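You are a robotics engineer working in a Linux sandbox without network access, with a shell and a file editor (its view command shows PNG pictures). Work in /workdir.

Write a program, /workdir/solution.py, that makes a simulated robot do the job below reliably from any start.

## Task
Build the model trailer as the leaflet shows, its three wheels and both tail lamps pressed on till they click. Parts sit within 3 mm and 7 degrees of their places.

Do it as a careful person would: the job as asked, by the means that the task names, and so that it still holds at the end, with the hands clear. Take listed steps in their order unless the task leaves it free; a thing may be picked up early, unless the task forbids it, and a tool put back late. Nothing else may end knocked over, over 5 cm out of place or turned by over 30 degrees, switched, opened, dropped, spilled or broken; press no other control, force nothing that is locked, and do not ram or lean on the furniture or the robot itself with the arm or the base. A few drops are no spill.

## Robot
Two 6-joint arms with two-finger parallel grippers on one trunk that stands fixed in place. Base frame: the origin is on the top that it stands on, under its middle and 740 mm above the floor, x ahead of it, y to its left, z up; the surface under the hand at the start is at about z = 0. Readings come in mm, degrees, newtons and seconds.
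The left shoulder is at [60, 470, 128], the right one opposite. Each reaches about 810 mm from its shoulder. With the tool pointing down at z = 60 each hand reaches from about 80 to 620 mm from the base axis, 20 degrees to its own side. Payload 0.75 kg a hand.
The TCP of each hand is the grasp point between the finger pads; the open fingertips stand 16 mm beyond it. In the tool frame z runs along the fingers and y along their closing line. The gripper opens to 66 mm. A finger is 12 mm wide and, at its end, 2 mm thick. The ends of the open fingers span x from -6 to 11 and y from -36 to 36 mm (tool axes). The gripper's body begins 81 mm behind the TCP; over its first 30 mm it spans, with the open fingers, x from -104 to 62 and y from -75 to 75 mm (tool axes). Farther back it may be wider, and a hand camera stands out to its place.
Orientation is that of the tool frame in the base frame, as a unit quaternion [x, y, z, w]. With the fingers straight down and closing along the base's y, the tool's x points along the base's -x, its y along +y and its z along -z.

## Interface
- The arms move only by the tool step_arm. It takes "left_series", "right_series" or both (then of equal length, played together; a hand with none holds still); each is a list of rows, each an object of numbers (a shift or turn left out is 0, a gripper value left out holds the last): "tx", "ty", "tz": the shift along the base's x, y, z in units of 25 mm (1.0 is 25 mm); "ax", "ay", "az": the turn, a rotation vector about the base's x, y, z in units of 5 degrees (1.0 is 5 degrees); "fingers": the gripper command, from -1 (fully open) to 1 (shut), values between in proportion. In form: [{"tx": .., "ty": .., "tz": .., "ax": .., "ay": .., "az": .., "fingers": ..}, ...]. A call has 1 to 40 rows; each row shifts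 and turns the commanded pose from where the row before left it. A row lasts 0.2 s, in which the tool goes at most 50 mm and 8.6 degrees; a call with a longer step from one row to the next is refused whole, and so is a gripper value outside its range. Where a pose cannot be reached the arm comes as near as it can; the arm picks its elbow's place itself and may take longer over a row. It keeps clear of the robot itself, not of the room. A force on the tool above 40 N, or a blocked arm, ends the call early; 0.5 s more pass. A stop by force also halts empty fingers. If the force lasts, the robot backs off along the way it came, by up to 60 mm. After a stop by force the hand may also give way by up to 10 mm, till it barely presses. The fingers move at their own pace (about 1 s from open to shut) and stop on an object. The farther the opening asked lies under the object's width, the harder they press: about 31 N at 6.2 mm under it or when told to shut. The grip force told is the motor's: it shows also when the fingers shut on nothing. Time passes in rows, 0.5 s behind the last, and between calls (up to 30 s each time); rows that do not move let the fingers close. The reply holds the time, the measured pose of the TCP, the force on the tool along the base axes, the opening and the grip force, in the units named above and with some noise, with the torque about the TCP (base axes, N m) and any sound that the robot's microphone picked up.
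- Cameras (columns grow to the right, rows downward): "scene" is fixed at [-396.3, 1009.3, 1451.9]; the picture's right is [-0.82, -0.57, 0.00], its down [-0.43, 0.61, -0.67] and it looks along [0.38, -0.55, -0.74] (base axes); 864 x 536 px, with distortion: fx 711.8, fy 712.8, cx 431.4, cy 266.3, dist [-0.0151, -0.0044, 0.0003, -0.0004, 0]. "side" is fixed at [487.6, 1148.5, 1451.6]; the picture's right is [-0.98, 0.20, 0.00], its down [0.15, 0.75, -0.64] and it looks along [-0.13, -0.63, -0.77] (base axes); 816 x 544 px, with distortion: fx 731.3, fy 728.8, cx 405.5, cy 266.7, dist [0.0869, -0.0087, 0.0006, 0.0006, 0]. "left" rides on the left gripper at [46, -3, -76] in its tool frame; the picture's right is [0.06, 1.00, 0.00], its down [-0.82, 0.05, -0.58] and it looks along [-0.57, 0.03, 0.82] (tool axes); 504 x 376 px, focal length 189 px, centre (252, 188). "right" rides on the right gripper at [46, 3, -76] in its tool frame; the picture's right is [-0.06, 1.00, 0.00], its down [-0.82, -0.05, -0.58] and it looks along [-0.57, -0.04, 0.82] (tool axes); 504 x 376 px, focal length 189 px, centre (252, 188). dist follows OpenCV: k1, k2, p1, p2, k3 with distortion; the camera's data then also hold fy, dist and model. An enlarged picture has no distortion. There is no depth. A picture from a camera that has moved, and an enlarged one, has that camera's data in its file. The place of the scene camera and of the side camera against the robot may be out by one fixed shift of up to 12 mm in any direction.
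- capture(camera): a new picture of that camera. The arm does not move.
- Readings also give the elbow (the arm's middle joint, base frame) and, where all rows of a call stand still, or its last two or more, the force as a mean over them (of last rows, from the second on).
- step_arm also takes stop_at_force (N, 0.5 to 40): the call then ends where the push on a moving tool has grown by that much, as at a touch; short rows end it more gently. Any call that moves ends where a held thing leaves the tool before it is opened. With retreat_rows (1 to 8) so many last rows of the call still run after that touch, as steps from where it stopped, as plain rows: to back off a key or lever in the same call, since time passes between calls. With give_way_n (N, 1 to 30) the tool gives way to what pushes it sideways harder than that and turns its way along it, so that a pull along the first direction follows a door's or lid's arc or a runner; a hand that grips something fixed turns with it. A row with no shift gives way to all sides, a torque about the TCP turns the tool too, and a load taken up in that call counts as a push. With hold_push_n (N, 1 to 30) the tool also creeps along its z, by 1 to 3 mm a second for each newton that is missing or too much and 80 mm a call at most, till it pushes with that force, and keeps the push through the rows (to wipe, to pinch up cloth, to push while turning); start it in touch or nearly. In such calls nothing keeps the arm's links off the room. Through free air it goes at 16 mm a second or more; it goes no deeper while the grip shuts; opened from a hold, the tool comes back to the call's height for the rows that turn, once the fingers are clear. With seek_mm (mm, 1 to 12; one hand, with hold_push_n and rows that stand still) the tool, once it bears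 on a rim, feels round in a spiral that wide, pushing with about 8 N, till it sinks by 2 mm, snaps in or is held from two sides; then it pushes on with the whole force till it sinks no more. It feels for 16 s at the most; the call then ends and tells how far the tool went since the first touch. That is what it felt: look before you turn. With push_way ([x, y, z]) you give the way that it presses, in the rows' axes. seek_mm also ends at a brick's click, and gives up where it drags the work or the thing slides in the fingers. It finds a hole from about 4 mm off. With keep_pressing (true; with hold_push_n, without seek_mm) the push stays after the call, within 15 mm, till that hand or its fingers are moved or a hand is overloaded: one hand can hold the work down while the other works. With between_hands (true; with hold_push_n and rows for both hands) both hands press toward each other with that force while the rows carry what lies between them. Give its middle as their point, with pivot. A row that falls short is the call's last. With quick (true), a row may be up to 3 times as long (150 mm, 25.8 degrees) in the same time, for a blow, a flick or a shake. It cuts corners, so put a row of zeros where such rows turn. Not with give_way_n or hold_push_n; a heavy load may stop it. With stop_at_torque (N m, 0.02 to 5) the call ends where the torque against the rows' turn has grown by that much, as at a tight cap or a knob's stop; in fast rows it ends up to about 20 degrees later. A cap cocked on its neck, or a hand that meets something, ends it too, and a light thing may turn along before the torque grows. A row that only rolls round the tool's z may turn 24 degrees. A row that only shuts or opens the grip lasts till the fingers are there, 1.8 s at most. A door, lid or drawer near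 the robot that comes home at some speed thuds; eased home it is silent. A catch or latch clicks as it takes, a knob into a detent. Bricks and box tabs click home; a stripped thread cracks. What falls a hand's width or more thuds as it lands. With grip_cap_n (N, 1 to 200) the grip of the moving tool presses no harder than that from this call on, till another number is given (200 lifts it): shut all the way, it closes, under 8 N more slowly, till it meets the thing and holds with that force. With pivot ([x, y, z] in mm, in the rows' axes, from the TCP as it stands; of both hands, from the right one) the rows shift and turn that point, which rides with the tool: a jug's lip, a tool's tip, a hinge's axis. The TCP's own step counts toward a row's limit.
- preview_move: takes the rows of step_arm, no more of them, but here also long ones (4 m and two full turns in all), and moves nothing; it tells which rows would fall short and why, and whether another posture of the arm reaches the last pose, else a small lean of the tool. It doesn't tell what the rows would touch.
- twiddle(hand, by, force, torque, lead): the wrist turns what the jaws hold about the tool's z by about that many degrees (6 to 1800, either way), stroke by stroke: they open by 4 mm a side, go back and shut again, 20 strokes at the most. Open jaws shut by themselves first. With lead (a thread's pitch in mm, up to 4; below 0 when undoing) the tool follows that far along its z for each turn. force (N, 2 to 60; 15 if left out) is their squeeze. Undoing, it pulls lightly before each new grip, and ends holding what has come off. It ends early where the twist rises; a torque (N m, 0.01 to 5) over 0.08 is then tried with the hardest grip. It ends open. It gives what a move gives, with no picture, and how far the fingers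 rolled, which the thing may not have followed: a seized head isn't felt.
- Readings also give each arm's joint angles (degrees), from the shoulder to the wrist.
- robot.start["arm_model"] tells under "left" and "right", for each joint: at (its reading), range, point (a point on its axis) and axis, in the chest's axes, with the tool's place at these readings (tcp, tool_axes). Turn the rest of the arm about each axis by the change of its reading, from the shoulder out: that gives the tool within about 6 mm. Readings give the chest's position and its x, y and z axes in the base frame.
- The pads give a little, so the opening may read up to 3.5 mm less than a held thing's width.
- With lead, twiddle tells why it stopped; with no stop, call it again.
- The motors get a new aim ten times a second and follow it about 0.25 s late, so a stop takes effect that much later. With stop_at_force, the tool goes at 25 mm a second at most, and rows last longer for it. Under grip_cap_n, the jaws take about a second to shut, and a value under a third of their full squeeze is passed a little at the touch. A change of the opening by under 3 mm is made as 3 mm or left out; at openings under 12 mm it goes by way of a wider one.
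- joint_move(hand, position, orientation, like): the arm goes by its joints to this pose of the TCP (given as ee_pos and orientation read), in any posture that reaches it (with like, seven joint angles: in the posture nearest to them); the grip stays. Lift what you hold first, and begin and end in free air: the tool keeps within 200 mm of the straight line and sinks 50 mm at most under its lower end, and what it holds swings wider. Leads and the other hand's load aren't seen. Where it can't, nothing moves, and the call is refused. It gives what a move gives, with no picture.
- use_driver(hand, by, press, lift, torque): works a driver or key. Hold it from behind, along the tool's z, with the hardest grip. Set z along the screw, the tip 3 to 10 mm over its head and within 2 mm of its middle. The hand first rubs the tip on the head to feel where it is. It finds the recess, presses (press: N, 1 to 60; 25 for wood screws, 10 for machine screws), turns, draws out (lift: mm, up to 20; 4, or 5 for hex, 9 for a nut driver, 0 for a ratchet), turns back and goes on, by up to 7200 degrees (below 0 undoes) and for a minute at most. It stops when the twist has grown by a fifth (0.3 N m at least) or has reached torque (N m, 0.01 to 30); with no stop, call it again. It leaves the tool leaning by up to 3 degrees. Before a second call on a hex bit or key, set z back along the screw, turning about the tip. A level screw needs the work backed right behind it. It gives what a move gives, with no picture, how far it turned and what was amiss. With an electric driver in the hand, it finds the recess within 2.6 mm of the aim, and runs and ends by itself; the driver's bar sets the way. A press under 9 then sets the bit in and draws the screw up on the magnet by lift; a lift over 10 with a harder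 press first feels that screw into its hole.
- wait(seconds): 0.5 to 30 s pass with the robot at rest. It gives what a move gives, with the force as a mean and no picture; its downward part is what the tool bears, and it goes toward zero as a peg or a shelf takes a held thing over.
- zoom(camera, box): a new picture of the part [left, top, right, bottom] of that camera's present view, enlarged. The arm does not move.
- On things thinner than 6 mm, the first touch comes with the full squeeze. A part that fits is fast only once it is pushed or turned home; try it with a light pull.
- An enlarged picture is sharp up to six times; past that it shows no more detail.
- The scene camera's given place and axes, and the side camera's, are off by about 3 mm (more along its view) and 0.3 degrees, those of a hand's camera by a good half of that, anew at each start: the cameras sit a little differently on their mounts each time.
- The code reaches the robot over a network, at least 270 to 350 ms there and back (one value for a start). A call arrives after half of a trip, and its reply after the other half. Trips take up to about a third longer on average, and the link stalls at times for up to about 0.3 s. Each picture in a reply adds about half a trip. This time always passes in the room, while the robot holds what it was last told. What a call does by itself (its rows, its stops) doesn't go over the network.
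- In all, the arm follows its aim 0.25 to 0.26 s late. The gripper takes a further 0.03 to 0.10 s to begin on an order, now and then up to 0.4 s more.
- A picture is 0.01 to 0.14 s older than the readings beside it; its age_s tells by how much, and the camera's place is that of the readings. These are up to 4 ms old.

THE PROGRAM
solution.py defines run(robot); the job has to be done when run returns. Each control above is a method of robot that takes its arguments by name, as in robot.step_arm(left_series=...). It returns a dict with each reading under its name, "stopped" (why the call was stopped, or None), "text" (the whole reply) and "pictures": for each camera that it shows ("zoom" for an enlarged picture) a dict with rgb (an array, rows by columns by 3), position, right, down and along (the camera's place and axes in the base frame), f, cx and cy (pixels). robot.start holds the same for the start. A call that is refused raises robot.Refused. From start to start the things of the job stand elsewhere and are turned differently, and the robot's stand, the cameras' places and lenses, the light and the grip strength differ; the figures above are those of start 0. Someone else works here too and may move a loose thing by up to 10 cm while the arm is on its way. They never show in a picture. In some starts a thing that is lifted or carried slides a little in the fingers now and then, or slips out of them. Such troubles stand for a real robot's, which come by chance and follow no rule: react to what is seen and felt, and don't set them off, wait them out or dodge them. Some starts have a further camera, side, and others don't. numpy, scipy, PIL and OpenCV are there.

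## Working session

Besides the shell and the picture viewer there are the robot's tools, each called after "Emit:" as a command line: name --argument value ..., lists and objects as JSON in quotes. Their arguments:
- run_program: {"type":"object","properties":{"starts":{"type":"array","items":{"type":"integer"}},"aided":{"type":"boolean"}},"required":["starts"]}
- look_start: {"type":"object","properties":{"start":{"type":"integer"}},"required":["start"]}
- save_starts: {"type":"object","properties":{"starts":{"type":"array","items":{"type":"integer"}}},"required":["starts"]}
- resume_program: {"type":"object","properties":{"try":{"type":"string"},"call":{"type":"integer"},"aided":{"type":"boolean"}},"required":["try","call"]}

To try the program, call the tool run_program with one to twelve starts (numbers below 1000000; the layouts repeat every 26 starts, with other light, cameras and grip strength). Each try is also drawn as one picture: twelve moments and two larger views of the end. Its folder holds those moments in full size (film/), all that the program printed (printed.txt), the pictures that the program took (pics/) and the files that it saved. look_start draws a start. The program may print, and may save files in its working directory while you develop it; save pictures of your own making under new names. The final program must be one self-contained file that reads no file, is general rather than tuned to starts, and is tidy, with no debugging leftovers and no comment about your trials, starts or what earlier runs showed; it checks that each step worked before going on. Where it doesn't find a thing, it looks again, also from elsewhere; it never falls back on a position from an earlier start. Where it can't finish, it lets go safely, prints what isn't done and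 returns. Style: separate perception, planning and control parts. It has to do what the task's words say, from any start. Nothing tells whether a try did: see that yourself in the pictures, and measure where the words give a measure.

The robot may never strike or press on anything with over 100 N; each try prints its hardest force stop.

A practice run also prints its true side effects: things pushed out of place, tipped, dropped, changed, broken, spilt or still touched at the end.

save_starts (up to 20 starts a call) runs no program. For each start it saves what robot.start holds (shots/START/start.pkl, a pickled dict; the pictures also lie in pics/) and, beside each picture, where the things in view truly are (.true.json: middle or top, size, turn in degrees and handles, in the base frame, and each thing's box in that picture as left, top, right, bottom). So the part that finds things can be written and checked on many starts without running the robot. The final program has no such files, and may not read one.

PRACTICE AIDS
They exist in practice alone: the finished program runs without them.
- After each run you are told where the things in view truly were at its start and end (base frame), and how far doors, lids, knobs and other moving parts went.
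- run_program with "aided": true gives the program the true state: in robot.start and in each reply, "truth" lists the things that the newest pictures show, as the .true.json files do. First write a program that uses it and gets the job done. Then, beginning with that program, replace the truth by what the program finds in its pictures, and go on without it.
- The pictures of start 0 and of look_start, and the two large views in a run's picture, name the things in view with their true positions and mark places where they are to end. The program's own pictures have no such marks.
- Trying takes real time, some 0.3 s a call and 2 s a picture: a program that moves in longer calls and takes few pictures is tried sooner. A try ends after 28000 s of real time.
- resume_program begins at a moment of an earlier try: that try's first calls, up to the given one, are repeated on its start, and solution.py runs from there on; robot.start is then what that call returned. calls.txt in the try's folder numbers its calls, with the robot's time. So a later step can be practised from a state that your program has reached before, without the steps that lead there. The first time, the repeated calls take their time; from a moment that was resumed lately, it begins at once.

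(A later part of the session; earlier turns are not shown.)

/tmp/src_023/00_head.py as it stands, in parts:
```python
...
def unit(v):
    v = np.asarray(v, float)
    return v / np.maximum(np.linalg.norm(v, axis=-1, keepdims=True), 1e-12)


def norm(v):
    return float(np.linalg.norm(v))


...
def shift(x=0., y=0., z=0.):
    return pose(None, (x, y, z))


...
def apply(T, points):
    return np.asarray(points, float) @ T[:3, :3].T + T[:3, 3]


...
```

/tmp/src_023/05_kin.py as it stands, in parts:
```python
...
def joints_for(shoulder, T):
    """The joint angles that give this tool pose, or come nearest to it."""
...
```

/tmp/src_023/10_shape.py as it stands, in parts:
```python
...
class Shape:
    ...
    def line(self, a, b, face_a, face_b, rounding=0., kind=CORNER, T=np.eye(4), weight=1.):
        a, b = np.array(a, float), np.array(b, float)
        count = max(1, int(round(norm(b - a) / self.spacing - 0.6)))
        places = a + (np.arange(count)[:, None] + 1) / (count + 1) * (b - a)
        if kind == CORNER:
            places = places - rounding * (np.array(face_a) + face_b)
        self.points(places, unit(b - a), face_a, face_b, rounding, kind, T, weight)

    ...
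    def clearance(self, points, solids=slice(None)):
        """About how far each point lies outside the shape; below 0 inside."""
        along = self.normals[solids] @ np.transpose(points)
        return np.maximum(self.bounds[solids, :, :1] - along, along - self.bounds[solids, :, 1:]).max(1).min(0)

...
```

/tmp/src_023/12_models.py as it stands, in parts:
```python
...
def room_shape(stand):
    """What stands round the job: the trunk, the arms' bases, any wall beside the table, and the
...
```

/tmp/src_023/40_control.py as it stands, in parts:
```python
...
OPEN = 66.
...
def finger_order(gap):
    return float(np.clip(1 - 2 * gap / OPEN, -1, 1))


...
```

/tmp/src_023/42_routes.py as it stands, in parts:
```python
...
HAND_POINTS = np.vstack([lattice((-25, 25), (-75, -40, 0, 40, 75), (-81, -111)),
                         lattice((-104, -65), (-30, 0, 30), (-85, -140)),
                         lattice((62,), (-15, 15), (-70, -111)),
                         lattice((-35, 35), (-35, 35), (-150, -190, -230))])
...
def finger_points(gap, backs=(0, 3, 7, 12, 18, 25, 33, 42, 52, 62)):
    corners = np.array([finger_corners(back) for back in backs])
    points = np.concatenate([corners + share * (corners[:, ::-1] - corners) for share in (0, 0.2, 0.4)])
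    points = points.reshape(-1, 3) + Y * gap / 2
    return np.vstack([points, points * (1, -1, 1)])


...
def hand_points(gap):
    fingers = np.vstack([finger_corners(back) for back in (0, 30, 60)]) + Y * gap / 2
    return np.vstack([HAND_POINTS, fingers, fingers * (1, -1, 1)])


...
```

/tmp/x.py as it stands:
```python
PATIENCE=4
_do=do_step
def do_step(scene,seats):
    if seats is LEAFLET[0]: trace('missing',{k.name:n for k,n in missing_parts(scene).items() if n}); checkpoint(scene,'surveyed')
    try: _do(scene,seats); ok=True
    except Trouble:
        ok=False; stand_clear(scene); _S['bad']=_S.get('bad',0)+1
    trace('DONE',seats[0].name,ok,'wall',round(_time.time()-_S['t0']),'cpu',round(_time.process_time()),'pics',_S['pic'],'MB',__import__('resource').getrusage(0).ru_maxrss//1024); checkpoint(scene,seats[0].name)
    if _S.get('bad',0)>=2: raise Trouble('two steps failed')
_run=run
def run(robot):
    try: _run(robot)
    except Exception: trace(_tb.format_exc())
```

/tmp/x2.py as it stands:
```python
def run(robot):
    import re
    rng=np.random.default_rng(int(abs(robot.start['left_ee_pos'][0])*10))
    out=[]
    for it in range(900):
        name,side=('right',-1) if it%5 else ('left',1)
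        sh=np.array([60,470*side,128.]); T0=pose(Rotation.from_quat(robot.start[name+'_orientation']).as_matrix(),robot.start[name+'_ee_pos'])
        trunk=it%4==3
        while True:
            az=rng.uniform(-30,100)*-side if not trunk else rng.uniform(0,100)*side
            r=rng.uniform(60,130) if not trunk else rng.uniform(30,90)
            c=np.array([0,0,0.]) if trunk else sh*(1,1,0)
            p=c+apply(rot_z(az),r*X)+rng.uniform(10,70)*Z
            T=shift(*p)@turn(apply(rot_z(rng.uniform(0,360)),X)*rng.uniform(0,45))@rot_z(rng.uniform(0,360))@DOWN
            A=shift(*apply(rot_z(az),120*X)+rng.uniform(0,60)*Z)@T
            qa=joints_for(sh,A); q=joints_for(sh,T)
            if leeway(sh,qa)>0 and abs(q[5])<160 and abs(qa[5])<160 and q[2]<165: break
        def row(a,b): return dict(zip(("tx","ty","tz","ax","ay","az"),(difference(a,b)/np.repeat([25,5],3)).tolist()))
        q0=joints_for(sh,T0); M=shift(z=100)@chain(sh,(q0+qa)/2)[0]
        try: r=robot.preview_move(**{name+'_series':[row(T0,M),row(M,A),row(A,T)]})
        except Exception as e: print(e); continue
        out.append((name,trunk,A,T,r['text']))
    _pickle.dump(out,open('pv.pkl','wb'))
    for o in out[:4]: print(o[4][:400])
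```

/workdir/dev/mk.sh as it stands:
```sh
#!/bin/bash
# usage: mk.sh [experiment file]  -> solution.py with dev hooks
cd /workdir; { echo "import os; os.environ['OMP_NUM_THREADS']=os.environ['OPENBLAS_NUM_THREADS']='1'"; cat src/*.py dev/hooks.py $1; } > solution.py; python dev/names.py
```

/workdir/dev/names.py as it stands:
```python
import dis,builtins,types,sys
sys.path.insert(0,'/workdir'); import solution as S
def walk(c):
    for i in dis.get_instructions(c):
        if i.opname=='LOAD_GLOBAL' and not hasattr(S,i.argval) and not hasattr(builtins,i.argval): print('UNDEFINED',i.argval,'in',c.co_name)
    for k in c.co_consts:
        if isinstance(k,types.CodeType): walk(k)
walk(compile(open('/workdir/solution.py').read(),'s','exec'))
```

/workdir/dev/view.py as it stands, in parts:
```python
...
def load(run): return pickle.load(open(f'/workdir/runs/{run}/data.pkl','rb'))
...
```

Emit:
run_program --starts '[0]' --aided true

```text
start 0: the program ran to its end; ended at 313 s after 900 calls; force stops 0; side effects: none; picture: runs/024_start0/film.png
truly, at the start (base frame, mm): trailer chassis middle [226.0, -16.0, 46.0], turned 41.0 degrees; trailer mudguard middle [472.0, 371.0, 13.0], turned 97.0 degrees; long side board middle [370.0, 350.0, 22.0], turned -90.0 degrees; short end board middle [370.0, 224.0, 22.0], turned -90.0 degrees; jerry can middle [250.0, -220.0, 26.0], turned -125.0 degrees; trailer mudguard middle [157.0, 301.0, 13.0], turned 22.0 degrees; long side board middle [430.0, 350.0, 22.0], turned -90.0 degrees; short end board middle [430.0, 224.0, 22.0], turned -90.0 degrees; jerry can middle [172.0, -206.0, 20.0], turned -178.0 degrees; model gas bottle middle [143.0, -262.0, 19.0], turned 160.0 degrees; model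 tool chest middle [299.0, -262.0, 18.0], turned -87.0 degrees; roof rack middle [413.0, -326.0, 21.0], turned -87.0 degrees; roof tent case middle [306.0, -382.0, 16.0], turned -87.0 degrees; trailer wheel middle [235.0, 393.0, 32.0], turned -90.0 degrees; trailer wheel middle [235.0, 308.0, 32.0], turned -90.0 degrees; trailer wheel middle [235.0, 223.0, 32.0], turned -90.0 degrees
truly, at the end (base frame, mm): trailer chassis middle [226.0, -16.0, 46.0], turned 41.0 degrees; trailer mudguard middle [472.0, 371.0, 13.0], turned 97.0 degrees; long side board middle [370.0, 350.0, 22.0], turned -90.0 degrees; short end board middle [370.0, 224.0, 22.0], turned -90.0 degrees; jerry can middle [250.0, -220.0, 26.0], turned -125.0 degrees; trailer mudguard middle [157.0, 301.0, 13.0], turned 22.0 degrees; long side board middle [430.0, 350.0, 22.0], turned -90.0 degrees; short end board middle [430.0, 224.0, 22.0], turned -90.0 degrees; jerry can middle [172.0, -206.0, 20.0], turned -178.0 degrees; model gas bottle middle [143.0, -262.0, 19.0], turned 160.0 degrees; model tool chest middle [299.0, -262.0, 18.0], turned -87.0 degrees; roof rack middle [413.0, -326.0, 21.0], turned -87.0 degrees; roof tent case middle [306.0, -382.0, 16.0], turned -87.0 degrees; trailer wheel middle [235.0, 393.0, 32.0], turned -90.0 degrees; trailer wheel middle [235.0, 308.0, 32.0], turned -90.0 degrees; trailer wheel middle [235.0, 223.0, 32.0], turned -90.0 degrees
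left hand would fall short: row 3 (row 3: the arm would meet the robot's body; short by 19.0 mm and 0.0 degrees; no clear posture reaches the last pose from here; it does with the tool turned by [0.0, 28.0, 11.0] degrees about the base axes)
right hand would fall short: row 3 (row 3: the arm would meet the robot's body; short by 35.0 mm and 0.0 degrees; no clear posture reaches the last pose from here)
right hand would fall short: row 3 (row 3: the arm would meet the robot's body; short by 41.0 mm and 0.0 degrees; no clear posture reaches the last pose from here)
right hand would fall short: row 3 (row 3: the arm would meet the robot's body; short by 43.0 mm and 0.0 degrees; no clear posture reaches the last pose from here)
```

```bash
cd /workdir; dev/mk.sh /tmp/x.py; cat > /tmp/t17.py <<'EOF'
exec(open('/workdir/dev/dv.py').read())
import re,collections,pickle
from scipy.optimize import least_squares
D=pickle.load(open('/workdir/runs/024_start0/pv.pkl','rb')); C=collections.Counter(); B=[]
for name,trunk,A,T,t in D:
    rows=re.findall(r'row (\d): ([^;]*); short by ([\d.]+) mm and ([\d.]+)',t); C[(trunk,tuple((r[0],r[1]) for r in rows))]+=1
    if len(rows)==1 and rows[0][0]=='3' and 'body' in rows[0][1] and float(rows[0][3])<1:
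        U=shift(*unit(A[:3,3]-T[:3,3])*float(rows[0][2]))@T; sh=np.array([60,470*(1 if name=='left' else -1),128.]); B.append((trunk,sh,U))
if __name__=='__main__':
  print(C)
  for trunk in (False,True):
    R=[]
    for tr,sh,U in B:
        if tr!=trunk: continue
        c=np.zeros(2) if trunk else sh[:2]
        P=apply(U,hand_points(OPEN)); q=joints_for(sh,U)
        R.append([room_shape(900).clearance(P).min(),norm(U[:2,3]-c),U[2,3],q[1],q[2],q[4]])
    R=np.array(R); print(trunk,len(R)); print(np.percentile(R,[0,5,25,50,75,95,100],axis=0).round())
EOF
python /tmp/t17.py
```

```text
Counter({(False, (('3', "the arm would meet the robot's body"),)): 668, (True, (('3', "the arm would meet the robot's body"),)): 176, (True, ()): 37, (True, (('1', 'joint 5 at its end (1 is at the shoulder)'),)): 8, (False, ()): 7, (True, (('2', "the arm would meet the robot's body"),)): 4})
False 668
[[-97. 104.  11. -54. 132.  46.]
 [-28. 125.  25. -38. 137.  53.]
 [ -3. 140.  43. -28. 144.  61.]
 [  3. 151.  58. -19. 148.  68.]
 [  7. 160.  71.  -9. 152.  74.]
 [ 11. 173.  85.   0. 156.  83.]
 [ 16. 195.  98.  12. 163.  89.]]
True 176
[[-24.  44.  14.   5.  68.  10.]
 [-21.  65.  19.   9.  79.  32.]
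 [-14.  80.  35.  14.  94.  48.]
 [ -7.  93.  49.  19. 103.  62.]
 [ -0. 113.  62.  25. 112.  74.]
 [  4. 156.  79.  34. 122.  97.]
 [  7. 177.  98.  43. 132. 108.]]
```

```bash
cd /workdir; cat > /tmp/t18.py <<'EOF'
__name__='x'; exec(open('/tmp/t17.py').read())
rng=np.random.default_rng(0)
def fit(trunk,K,M,seed):
    rng=np.random.default_rng(seed)
    Us=np.array([shift(*-(np.zeros(2) if trunk else sh[:2]))@U for tr,sh,U in B if tr==trunk])
    def res(x,soft):
        h=x[:4*K].reshape(K,4); b=x[4*K:].reshape(M,5)
        P=np.einsum('nij,kj->nki',Us[:,:3,:3],h[:,:3])+Us[:,None,:3,3]
        Q=P[:,:,None,:2]-b[None,None,:,3:5]; dz=np.maximum(np.abs(P[:,:,None,2]-b[:,0])-abs(b[:,1]),0)
        d=(np.sqrt((Q**2).sum(-1)+dz**2)-h[:,3][None,:,None]-b[:,2]).reshape(len(Us),-1)
        m=d.min(1); return np.concatenate([m-soft*np.log(np.exp(-(d-m[:,None])/soft).sum(1)),0.01*(x-x0)])
    x0=np.concatenate([np.c_[rng.uniform(-70,50,K),rng.uniform(-50,50,K),rng.uniform(-120,0,K),np.full(K,25)].ravel(),np.c_[rng.uniform(20,140,M),np.full(M,10),np.full(M,40 if trunk else 80),rng.normal(0,5,(M,2))].ravel()])
    x=x0
    for soft in (8,3,0.5): s=least_squares(res,x,args=(soft,),loss='cauchy',f_scale=3,max_nfev=40); x=s.x
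    r=res(x,0.01)[:len(Us)]; return s.cost,x,r,K
for trunk,K,M in ((False,7,1),(False,7,2),(True,7,2)):
    c,x,r,K=min((fit(trunk,K,M,s) for s in range(4)),key=lambda t:t[0])
    print(trunk,round(c),np.percentile(r,[0,2,10,50,90,98,100]).round(1)); print(x[:4*K].reshape(-1,4).round()); print(x[4*K:].reshape(-1,5).round())
EOF
python /tmp/t18.py
```

```text
False 2788 [-30.3 -12.3  -6.6  -0.1   5.8   8.9  20.7]
[[ 13. -49. -35.  29.]
 [ -9. -42. -22.  29.]
 [  3.  30.   6.  27.]
 [-28.  17. -47.  -5.]
 [  3. -34.  10.  25.]
 [ 28.  -2. -97.  40.]
 [  1.  40. -48.  45.]]
[[42. -0. 95.  6.  1.]]
False 2669 [-26.  -11.6  -6.1  -0.1   5.2   8.   12.2]
[[ -2. -27. -78.  28.]
 [  3. -34.   5.  24.]
 [ 12. -47. -46.  32.]
 [ 11.  49. -48.  32.]
 [-37.  32. -95.  41.]
 [-14. -50. -25.  21.]
 [  2.  34.  -1.  28.]]
[[ 42.  -0.  93.  12.   1.]
 [ 48.  -0.  98. -20.   1.]]
True 524 [-13.8  -9.1  -4.5   0.    5.8  11.1  22.6]
[[   1.  -33.   -7.   15.]
 [  54.   -4.  -98.   14.]
 [ -14.  -77. -122.   11.]
 [   1.   27.  -77.   48.]
 [ -82.    2. -115.   35.]
 [   2.  -44.  -71.   32.]
 [   1.   35.   -6.   13.]]
[[ 31.   0.  54.   0.  -0.]
 [104. -44.  19. -18.  -1.]]
```

```bash
cd /workdir; python - <<'EOF'
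s=open('/tmp/x2.py').read()
s=s.replace("    for it in range(900):\n","""    for it in range(900):
        if it%300==0:
            gap=(66,38,16)[it//300]; st=robot.step_arm(left_series=[{'fingers':finger_order(gap)}],right_series=[{'fingers':finger_order(gap)}])
""")
s=s.replace("""        out.append((name,trunk,A,T,r['text']))
""","""        rows=re.findall(r'row (\\d+): ([^;]*); short by ([\\d.]+) mm and ([\\d.]+)',r['text'])
        if len(rows)!=1 or rows[0][0]!='3' or 'body' not in rows[0][1]: continue
        u=unit(A[:3,3]-T[:3,3]); U=shift(*u*(float(rows[0][2])+2))@T
        r=robot.preview_move(**{name+'_series':[row(T0,M),row(M,A),row(A,U)]+[row(U,shift(*-u)@U)]*30})
        out.append((name,trunk,U,u,r['text'],gap))
""")
open('/tmp/x2.py','w').write(s)
EOF
dev/mk.sh /tmp/x2.py
```

```text
(no output)
```

Emit:
run_program --starts '[0]' --aided true

```text
start 0: the program ran to its end; ended at 608 s after 1741 calls; force stops 0; side effects: none; picture: runs/025_start0/film.png
truly, at the start (base frame, mm): trailer chassis middle [226.0, -16.0, 46.0], turned 41.0 degrees; trailer mudguard middle [472.0, 371.0, 13.0], turned 97.0 degrees; long side board middle [370.0, 350.0, 22.0], turned -90.0 degrees; short end board middle [370.0, 224.0, 22.0], turned -90.0 degrees; jerry can middle [250.0, -220.0, 26.0], turned -125.0 degrees; trailer mudguard middle [157.0, 301.0, 13.0], turned 22.0 degrees; long side board middle [430.0, 350.0, 22.0], turned -90.0 degrees; short end board middle [430.0, 224.0, 22.0], turned -90.0 degrees; jerry can middle [172.0, -206.0, 20.0], turned -178.0 degrees; model gas bottle middle [143.0, -262.0, 19.0], turned 160.0 degrees; model tool chest middle [299.0, -262.0, 18.0], turned -87.0 degrees; roof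 rack middle [413.0, -326.0, 21.0], turned -87.0 degrees; roof tent case middle [306.0, -382.0, 16.0], turned -87.0 degrees; trailer wheel middle [235.0, 393.0, 32.0], turned -90.0 degrees; trailer wheel middle [235.0, 308.0, 32.0], turned -90.0 degrees; trailer wheel middle [235.0, 223.0, 32.0], turned -90.0 degrees
truly, at the end (base frame, mm): trailer chassis middle [226.0, -16.0, 46.0], turned 41.0 degrees; trailer mudguard middle [472.0, 371.0, 13.0], turned 97.0 degrees; long side board middle [370.0, 350.0, 22.0], turned -90.0 degrees; short end board middle [370.0, 224.0, 22.0], turned -90.0 degrees; jerry can middle [250.0, -220.0, 26.0], turned -125.0 degrees; trailer mudguard middle [157.0, 301.0, 13.0], turned 22.0 degrees; long side board middle [430.0, 350.0, 22.0], turned -90.0 degrees; short end board middle [430.0, 224.0, 22.0], turned -90.0 degrees; jerry can middle [172.0, -206.0, 20.0], turned -178.0 degrees; model gas bottle middle [143.0, -262.0, 19.0], turned 160.0 degrees; model tool chest middle [299.0, -262.0, 18.0], turned -87.0 degrees; roof rack middle [413.0, -326.0, 21.0], turned -87.0 degrees; roof tent case middle [306.0, -382.0, 16.0], turned -87.0 degrees; trailer wheel middle [235.0, 393.0, 32.0], turned -90.0 degrees; trailer wheel middle [235.0, 308.0, 32.0], turned -90.0 degrees; trailer wheel middle [235.0, 223.0, 32.0], turned -90.0 degrees
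left hand would fall short: row 9, 10, 11, 12, 13, 14, 15, 16, 17, 18, 19, 20, 21, 22, 23, 24, 25, 26, 27, 28, 29, 30, 31, 32, 33 (row 9: the arm would meet the robot's body; short by 3.0 mm and 0.0 degrees; no clear posture reaches the last pose from here)
right hand would fall short: row 8, 9, 10, 11, 12, 13, 14, 15, 16, 17, 18, 19, 20, 21, 22, 23, 24, 25, 26, 27, 28, 29, 30, 31, 32, 33 (row 8: the arm would meet the robot's body; short by 4.0 mm and 0.0 degrees; no clear posture reaches the last pose from here)
right hand would fall short: row 7, 8, 9, 10, 11, 12, 13, 14, 15, 16, 17, 18, 19, 20, 21, 22, 23, 24, 25, 26, 27, 28, 29, 30, 31, 32, 33 (row 7: the arm would meet the robot's body; short by 3.0 mm and 0.0 degrees; no clear posture reaches the last pose from here)
right hand would fall short: row 9, 10, 11, 12, 13, 14, 15, 16, 17, 18, 19, 20, 21, 22, 23, 24, 25, 26, 27, 28, 29, 30, 31, 32, 33 (row 9: the arm would meet the robot's body; short by 4.0 mm and 0.0 degrees; no clear posture reaches the last pose from here)
```

```bash
cd /workdir; dev/mk.sh /tmp/x.py; cat > /tmp/t17.py <<'EOF'
exec(open('/workdir/dev/dv.py').read())
import re,collections,pickle
from scipy.optimize import least_squares
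D=pickle.load(open('/workdir/runs/025_start0/pv.pkl','rb')); C=collections.Counter(); BB=[]
for name,trunk,U,u,t,gap in D:
    rows=re.findall(r'row (\d+): ([^;]*); short by ([\d.]+) mm and ([\d.]+)',t); C[rows[0][0] if rows else None]+=1
    if rows and 'body' in rows[0][1] and int(rows[0][0])>3:
        sh=np.array([60,470*(1 if name=='left' else -1),128.]); BB.append((trunk,sh,shift(*-u*(int(rows[0][0])-3-float(rows[0][2])))@U,gap))
print(sorted(C.items(),key=lambda a:int(a[0] or 0)))
EOF
python - <<'EOF'
s=open('/tmp/t18.py').read()
s=s[:s.index('for trunk,K,M in')]+'''for trunk,K,M,gap in ((False,7,1,66),(False,7,1,16),(False,7,2,16)):
    B=[b[:3] for b in BB if b[3]==gap]
    c,x,r,K=min((fit(trunk,K,M,s) for s in range(6)),key=lambda t:t[0])
    print(trunk,gap,round(c),np.percentile(r,[0,2,10,50,90,98,100]).round(1)); print(x[:4*K].reshape(-1,4).round()); print(x[4*K:].reshape(-1,5).round())
'''
open('/tmp/t18.py','w').write(s)
EOF
python /tmp/t18.py
```

```text
[('7', 5), ('8', 169), ('9', 469), ('10', 185), ('11', 9), ('12', 1)]
False 66 867 [-16.8 -11.4  -6.4  -0.1   5.7  10.9  15.5]
[[  78.  -64.  -11.  -30.]
 [   1.   39.  -32.   45.]
 [  39.  -16.   31.  -15.]
 [ -13.   45.   16.   12.]
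 [   4.  -21. -193.  141.]
 [  -0.  -38.  -12.   39.]
 [  35.   44.   29.   -5.]]
[[33. -0. 92.  6.  1.]]
False 16 851 [-19.   -9.9  -6.3  -0.    6.5   9.4  24.3]
[[   3.   -0.   11.   39.]
 [ -53.   10. -111.   34.]
 [ -46.   57.  -13.   -9.]
 [ -48.   44.  -62.    3.]
 [   1.  -10.  -43.   53.]
 [  20.   34.  -45.   33.]
 [ -10.  -46. -119.   24.]]
[[51.  0. 84.  5. -0.]]
False 16 806 [-13.4 -10.4  -6.1  -0.1   4.7  13.1  25.3]
[[-11. -22. -29.  29.]
 [  3.  -5.  10.  31.]
 [  4.  10.   2.  33.]
 [-15.  30. -34.   1.]
 [ 27. -29. -39.  21.]
 [ 18.  29. -66.  37.]
 [-32.  33. -53.  21.]]
[[ 48.  -0.  89.   8.   0.]
 [119.  -5.  69. -23.  -6.]]
```

```bash
cd /workdir; cat > /tmp/t19.py <<'EOF'
__name__='x'; exec(open('/tmp/t17.py').read())
im=np.full((700,1500,3),255,np.uint8)
for tr,sh,U,gap in BB:
    if tr: continue
    F=apply(U,finger_points(gap,(0,10,20,30,40,50,60)))-sh*(1,1,0); F[:,1]*=-np.sign(sh[1])
    r=np.hypot(F[:,0],F[:,1]); j=np.argmin(r+np.maximum(F[:,2]-80,0))
    col={66:(255,0,0),38:(0,160,0),16:(0,0,255)}[gap]
    cv2.circle(im,(int(100+3*F[j,0]),int(450-3*F[j,1])),2,col,-1)
    cv2.circle(im,(int(600+4*r[j]),int(650-4*F[j,2])),2,col,-1)
cv2.circle(im,(100,450),336,(0,0,0)); cv2.line(im,(1048,650),(1048,650-376),(0,0,0)); cv2.line(im,(600,650),(1400,650),(0,0,0))
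cv2.imwrite('/tmp/v.png',im)
EOF
python /tmp/t19.py
```

```text
[('7', 5), ('8', 169), ('9', 469), ('10', 185), ('11', 9), ('12', 1)]
```

View /tmp/v.png

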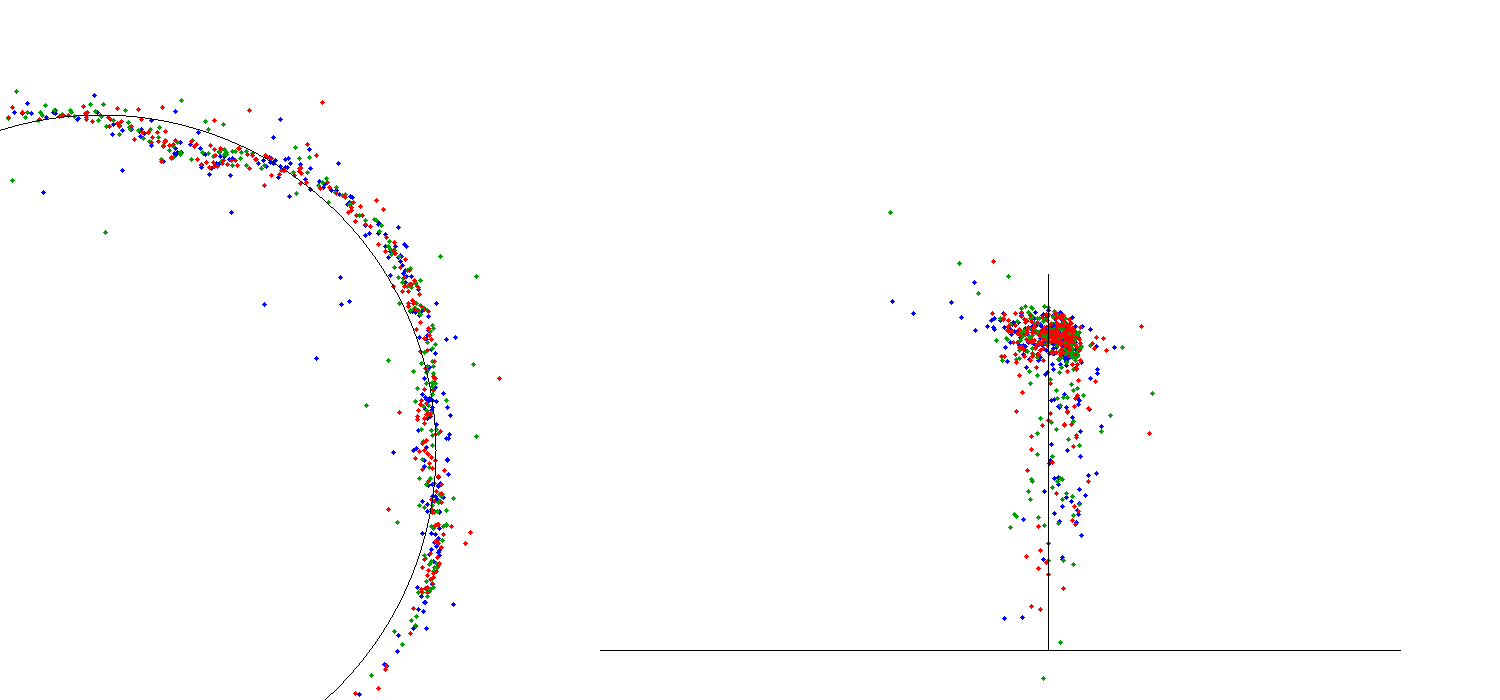

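```bash
cd /workdir; sed -n '/^TIP/,/^def room_shape/p' src/12_models.py; cat > /tmp/t18.py <<'EOF'
__name__='x'; exec(open('/tmp/t17.py').read())
def fit(trunk,K,F,base,seed):
    rng=np.random.default_rng(seed); M=len(base)
    Us=np.array([shift(*-(np.zeros(2) if trunk else sh[:2]))@U for tr,sh,U,g in BB if tr==trunk]); G=np.array([g for tr,sh,U,g in BB if tr==trunk])
    def res(x,soft):
        h=x[:4*K].reshape(K,4); b=x[4*K:].reshape(M,5)
        H=np.repeat(h[None,:,:3],len(G),0); H[:,:F,1]+=G[:,None]/2; H=np.concatenate([H,H*(1,-1,1)],1)
        P=np.einsum('nij,nkj->nki',Us[:,:3,:3],H)+Us[:,None,:3,3]; P[...,1]=abs(P[...,1])
        Q=P[:,:,None,:2]-b[None,None,:,3:5]; dz=np.maximum(P[:,:,None,2]-b[:,0],0)+np.maximum(b[:,1]-P[:,:,None,2],0)
        d=(np.sqrt((Q**2).sum(-1)+dz**2)-np.tile(h[:,3],2)[None,:,None]-b[:,2]).reshape(len(Us),-1)
        m=d.min(1); return np.concatenate([m-soft*np.log(np.exp(-(d-m[:,None])/soft).sum(1)),0.03*(x-x0)])
    x0=np.concatenate([np.c_[rng.uniform(-10,10,F),np.linspace(2,20,F),np.linspace(10,-55,F),np.linspace(6,20,F)].ravel(),np.c_[rng.uniform(-70,50,K-F),rng.uniform(0,50,K-F),rng.uniform(-120,-80,K-F),np.full(K-F,20)].ravel(),np.ravel(base)])
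    x=x0
    for soft in (3,1,0.3): s=least_squares(res,x,args=(soft,),loss='cauchy',f_scale=3,max_nfev=30); x=s.x
    r=res(x,0.01)[:len(Us)]; return s.cost,x,r,K
for trunk,K,F,base in ((False,9,5,[(50,10,55,-5,55),(50,10,55,40,40),(50,10,55,55,30),(50,10,55,55,0)]),):
    c,x,r,K=min((fit(trunk,K,F,base,s) for s in range(4)),key=lambda t:t[0])
    print(trunk,round(c),np.percentile(r,[0,2,10,50,90,98,100]).round(1)); print(x[:4*K].reshape(-1,4).round()); print(x[4*K:].reshape(-1,5).round())
EOF
python /tmp/t18.py
```

```text
TIP = 16.2


def finger_corners(back):
    """The corners of a finger's cross section, so far behind its tip."""
    x0, x1, y0, y1 = -2 - 0.37 * back, 8.1 + 0.19 * back, 0.1 * back, 1.56 + 0.46 * back
    return np.array([(x, y, TIP - back) for x, y in ((x1, y0), (x1, y1), (x0, y1), (x0, y0))])


def finger_shape(side):
    """One finger in the tool frame, with its tip on the middle plane."""
    s = Shape(1.5)
    M = np.diag([1., side, 1., 1.])
    tip, root = finger_corners(0), finger_corners(20)
    faces = unit(np.cross(root - tip, np.roll(tip, -1, 0) - tip))
    s.solid(list(faces) + [Z], [(-FAR, n @ p) for n, p in zip(faces, tip)] + [(-60, TIP)], M)
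    s.block((-20, 6, -56), (28, 26, -42), M)
    for k in range(4):
        s.line(tip[k], root[k], faces[k - 1], faces[k], T=M)
        s.line(tip[k - 1], tip[k], faces[k - 1], Z, T=M, weight=2)
    return s


def hand_shape():
    """The gripper's rail, its bracket and the wrist."""
    s = Shape()
    s.block((-25, -75, -112), (25, 75, -81))
    s.block((-104, -30, -140), (0, 30, -85))
    s.block((-35, -35, -230), (35, 35, -112))
    return s


def room_shape(stand):
[('7', 5), ('8', 169), ('9', 469), ('10', 185), ('11', 9), ('12', 1)]
False 743 [-30.2  -6.1  -2.1   0.    1.7   3.   11. ]
[[   3.   -1.    8.   14.]
 [ -11.   13.  -10.    6.]
 [  12.   13.  -20.   11.]
 [  24.   25.  -45.    7.]
 [ -17.   18.  -38.   13.]
 [ -18.    6.  -96.   20.]
 [   7.   85. -113.   19.]
 [ -78.   48.  -97.   -3.]
 [  36.   15.  -82.   17.]]
[[ 63.  10.  60. -16.  47.]
 [ 56.  48.  62.  42.  32.]
 [ 73.  11.  17.  89.  33.]
 [ 65.  48.  36.  71.  18.]]
```

```bash
cd /workdir; cat > /tmp/t20.py <<'EOF'
__name__='x'; exec(open('/tmp/t17.py').read())
for label,pts in (('hand',hand_points),('fing',lambda g:np.vstack([HAND_POINTS,finger_points(g)]))):
  P=np.array([apply(U,pts(g))-sh*(1,1,0) for tr,sh,U,g in BB if not tr]); P[...,1]=abs(P[...,1])
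  Q=np.array([joints_for(sh,U) for tr,sh,U,g in BB if not tr]); Us=[U for tr,sh,U,g in BB if not tr]
  def dist(x):
    b=x.reshape(-1,4); d=P[:,:,None]-b[:,:3]; d[...,2]=np.maximum(d[...,2],0); return (np.linalg.norm(d,axis=3)-b[:,3])
  def res(x): return dist(x).min((1,2))
  for x0 in ([(-16,47,60,65),(42,32,55,67),(70,25,60,42)],[(-16,47,60,65),(42,32,55,67)],[(-16,47,60,65),(42,42,55,60),(70,25,60,42),(60,0,60,50)]):
    x0=np.ravel(x0).astype(float); s=least_squares(lambda x:np.r_[res(x),0.05*(x-x0)],x0,loss='cauchy',f_scale=3); r=res(s.x)
    print(label,s.x.reshape(-1,4).round().tolist(),np.percentile(r,[0,2,10,50,90,95,98,100]).round(1))
  j=dist(s.x).min(2).argmin(1); H=pts(16)[j]
  for lo,hi in ((10,20),(-20,10),(-60,-20),(-300,-60)):
    m=(H[:,2]>lo)&(H[:,2]<=hi); print(lo,hi,m.sum(),np.percentile(r[m],[5,50,95]).round(1) if m.any() else '', 'x+',np.median(r[m&(H[:,0]>0)]).round(1),'x-',np.median(r[m&(H[:,0]<0)]).round(1))
for i in np.argsort(-r)[:12]: print(r[i].round(),Q[i].round(),H[i].round(),P[i,j[i]].round())
EOF
python /tmp/t20.py 2>&1 | grep -v Warn
```

```text
[('7', 5), ('8', 169), ('9', 469), ('10', 185), ('11', 9), ('12', 1)]
hand [[-15.0, 62.0, 62.0, 53.0], [48.0, 40.0, 58.0, 59.0], [61.0, 25.0, 64.0, 53.0]] [-34.5 -15.4  -4.6  -0.    2.6   3.4   4.5   8.1]
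hand [[-14.0, 68.0, 64.0, 47.0], [41.0, 27.0, 54.0, 73.0]] [-38.9 -16.7  -5.1  -0.1   2.8   3.5   4.4   9.7]
hand [[-14.0, 62.0, 62.0, 53.0], [50.0, 47.0, 59.0, 52.0], [74.0, 31.0, 66.0, 40.0], [110.0, 7.0, 85.0, 5.0]] [-26.8 -12.3  -3.7  -0.1   2.9   3.9   4.8  11.1]
10 20 197 [-7.7 -0.7  2.5] x+ -0.6 x- -0.8
-20 10 281 [-2.9  0.5  4.1] x+ 0.8 x- 0.3
-60 -20 126 [-4.1  0.4  4.6] x+ 0.7 x- 0.1
-300 -60 64 [-16.1  -3.6   3.6] x+ -3.1 x- -5.6
fing [[-15.0, 62.0, 62.0, 53.0], [45.0, 36.0, 56.0, 64.0], [73.0, 27.0, 65.0, 41.0]] [-32.9 -14.1  -4.3  -0.1   2.5   3.1   4.1   8.8]
fing [[-13.0, 68.0, 65.0, 46.0], [41.0, 27.0, 54.0, 73.0]] [-38.1 -16.   -4.7  -0.2   2.5   3.3   4.1  10.2]
fing [[-14.0, 62.0, 62.0, 53.0], [49.0, 44.0, 57.0, 55.0], [79.0, 31.0, 68.0, 34.0], [107.0, 7.0, 78.0, 5.0]] [-26.6 -12.1  -3.3  -0.    2.6   3.3   4.5  12.4]
10 20 133 [-11.4  -0.7   2.7] x+ -0.7 x- -0.6
-20 10 268 [-2.6  0.3  3.6] x+ 0.6 x- -0.4
-60 -20 208 [-3.3  0.4  3.8] x+ 0.7 x- 0.1
-300 -60 59 [-16.2  -4.5   3.4] x+ -2.8 x- -7.2
12.0 [ 23. -37. 157.  17.  58. 150.] [-21.  13. -36.] [112.  58.  86.]
10.0 [-23. -11. 152.  42.  68.   6.] [ 25. -75. -81.] [ 95.   9. 102.]
9.0 [ 99. -26. 153.  -9.  51. -23.] [ 20.  38. -46.] [-45. 111.  83.]
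7.0 [135. -11. 152. -40.  65. -28.] [-25.  75. -81.] [-66.  83.  84.]
7.0 [134.   1. 150. -35.  65.  91.] [ 62. -15. -70.] [-63.  96.  61.]
6.0 [ 50. -27. 155. -36.  63.  21.] [ 20.  38. -46.] [98. 75. 77.]
6.0 [ 35. -14. 150. -19.  56.  76.] [ 20. -38. -46.] [112.  16.  86.]
6.0 [ 86. -18. 152.   1.  52.  46.] [ 20. -38. -46.] [ 34. 100.  76.]
5.0 [-24. -27. 157.  41.  76. -44.] [ 20. -38. -46.] [115.   2.  76.]
5.0 [-48. -20. 150.  26.  65.   5.] [ 18. -33. -36.] [100.  66.  81.]
5.0 [ 41. -36. 156.  17.  58. -77.] [ 16.  29. -26.] [33. 94. 86.]
5.0 [ 36. -38. 157.  17.  62. -61.] [ 14.  11. -17.] [40. 98. 81.]
```

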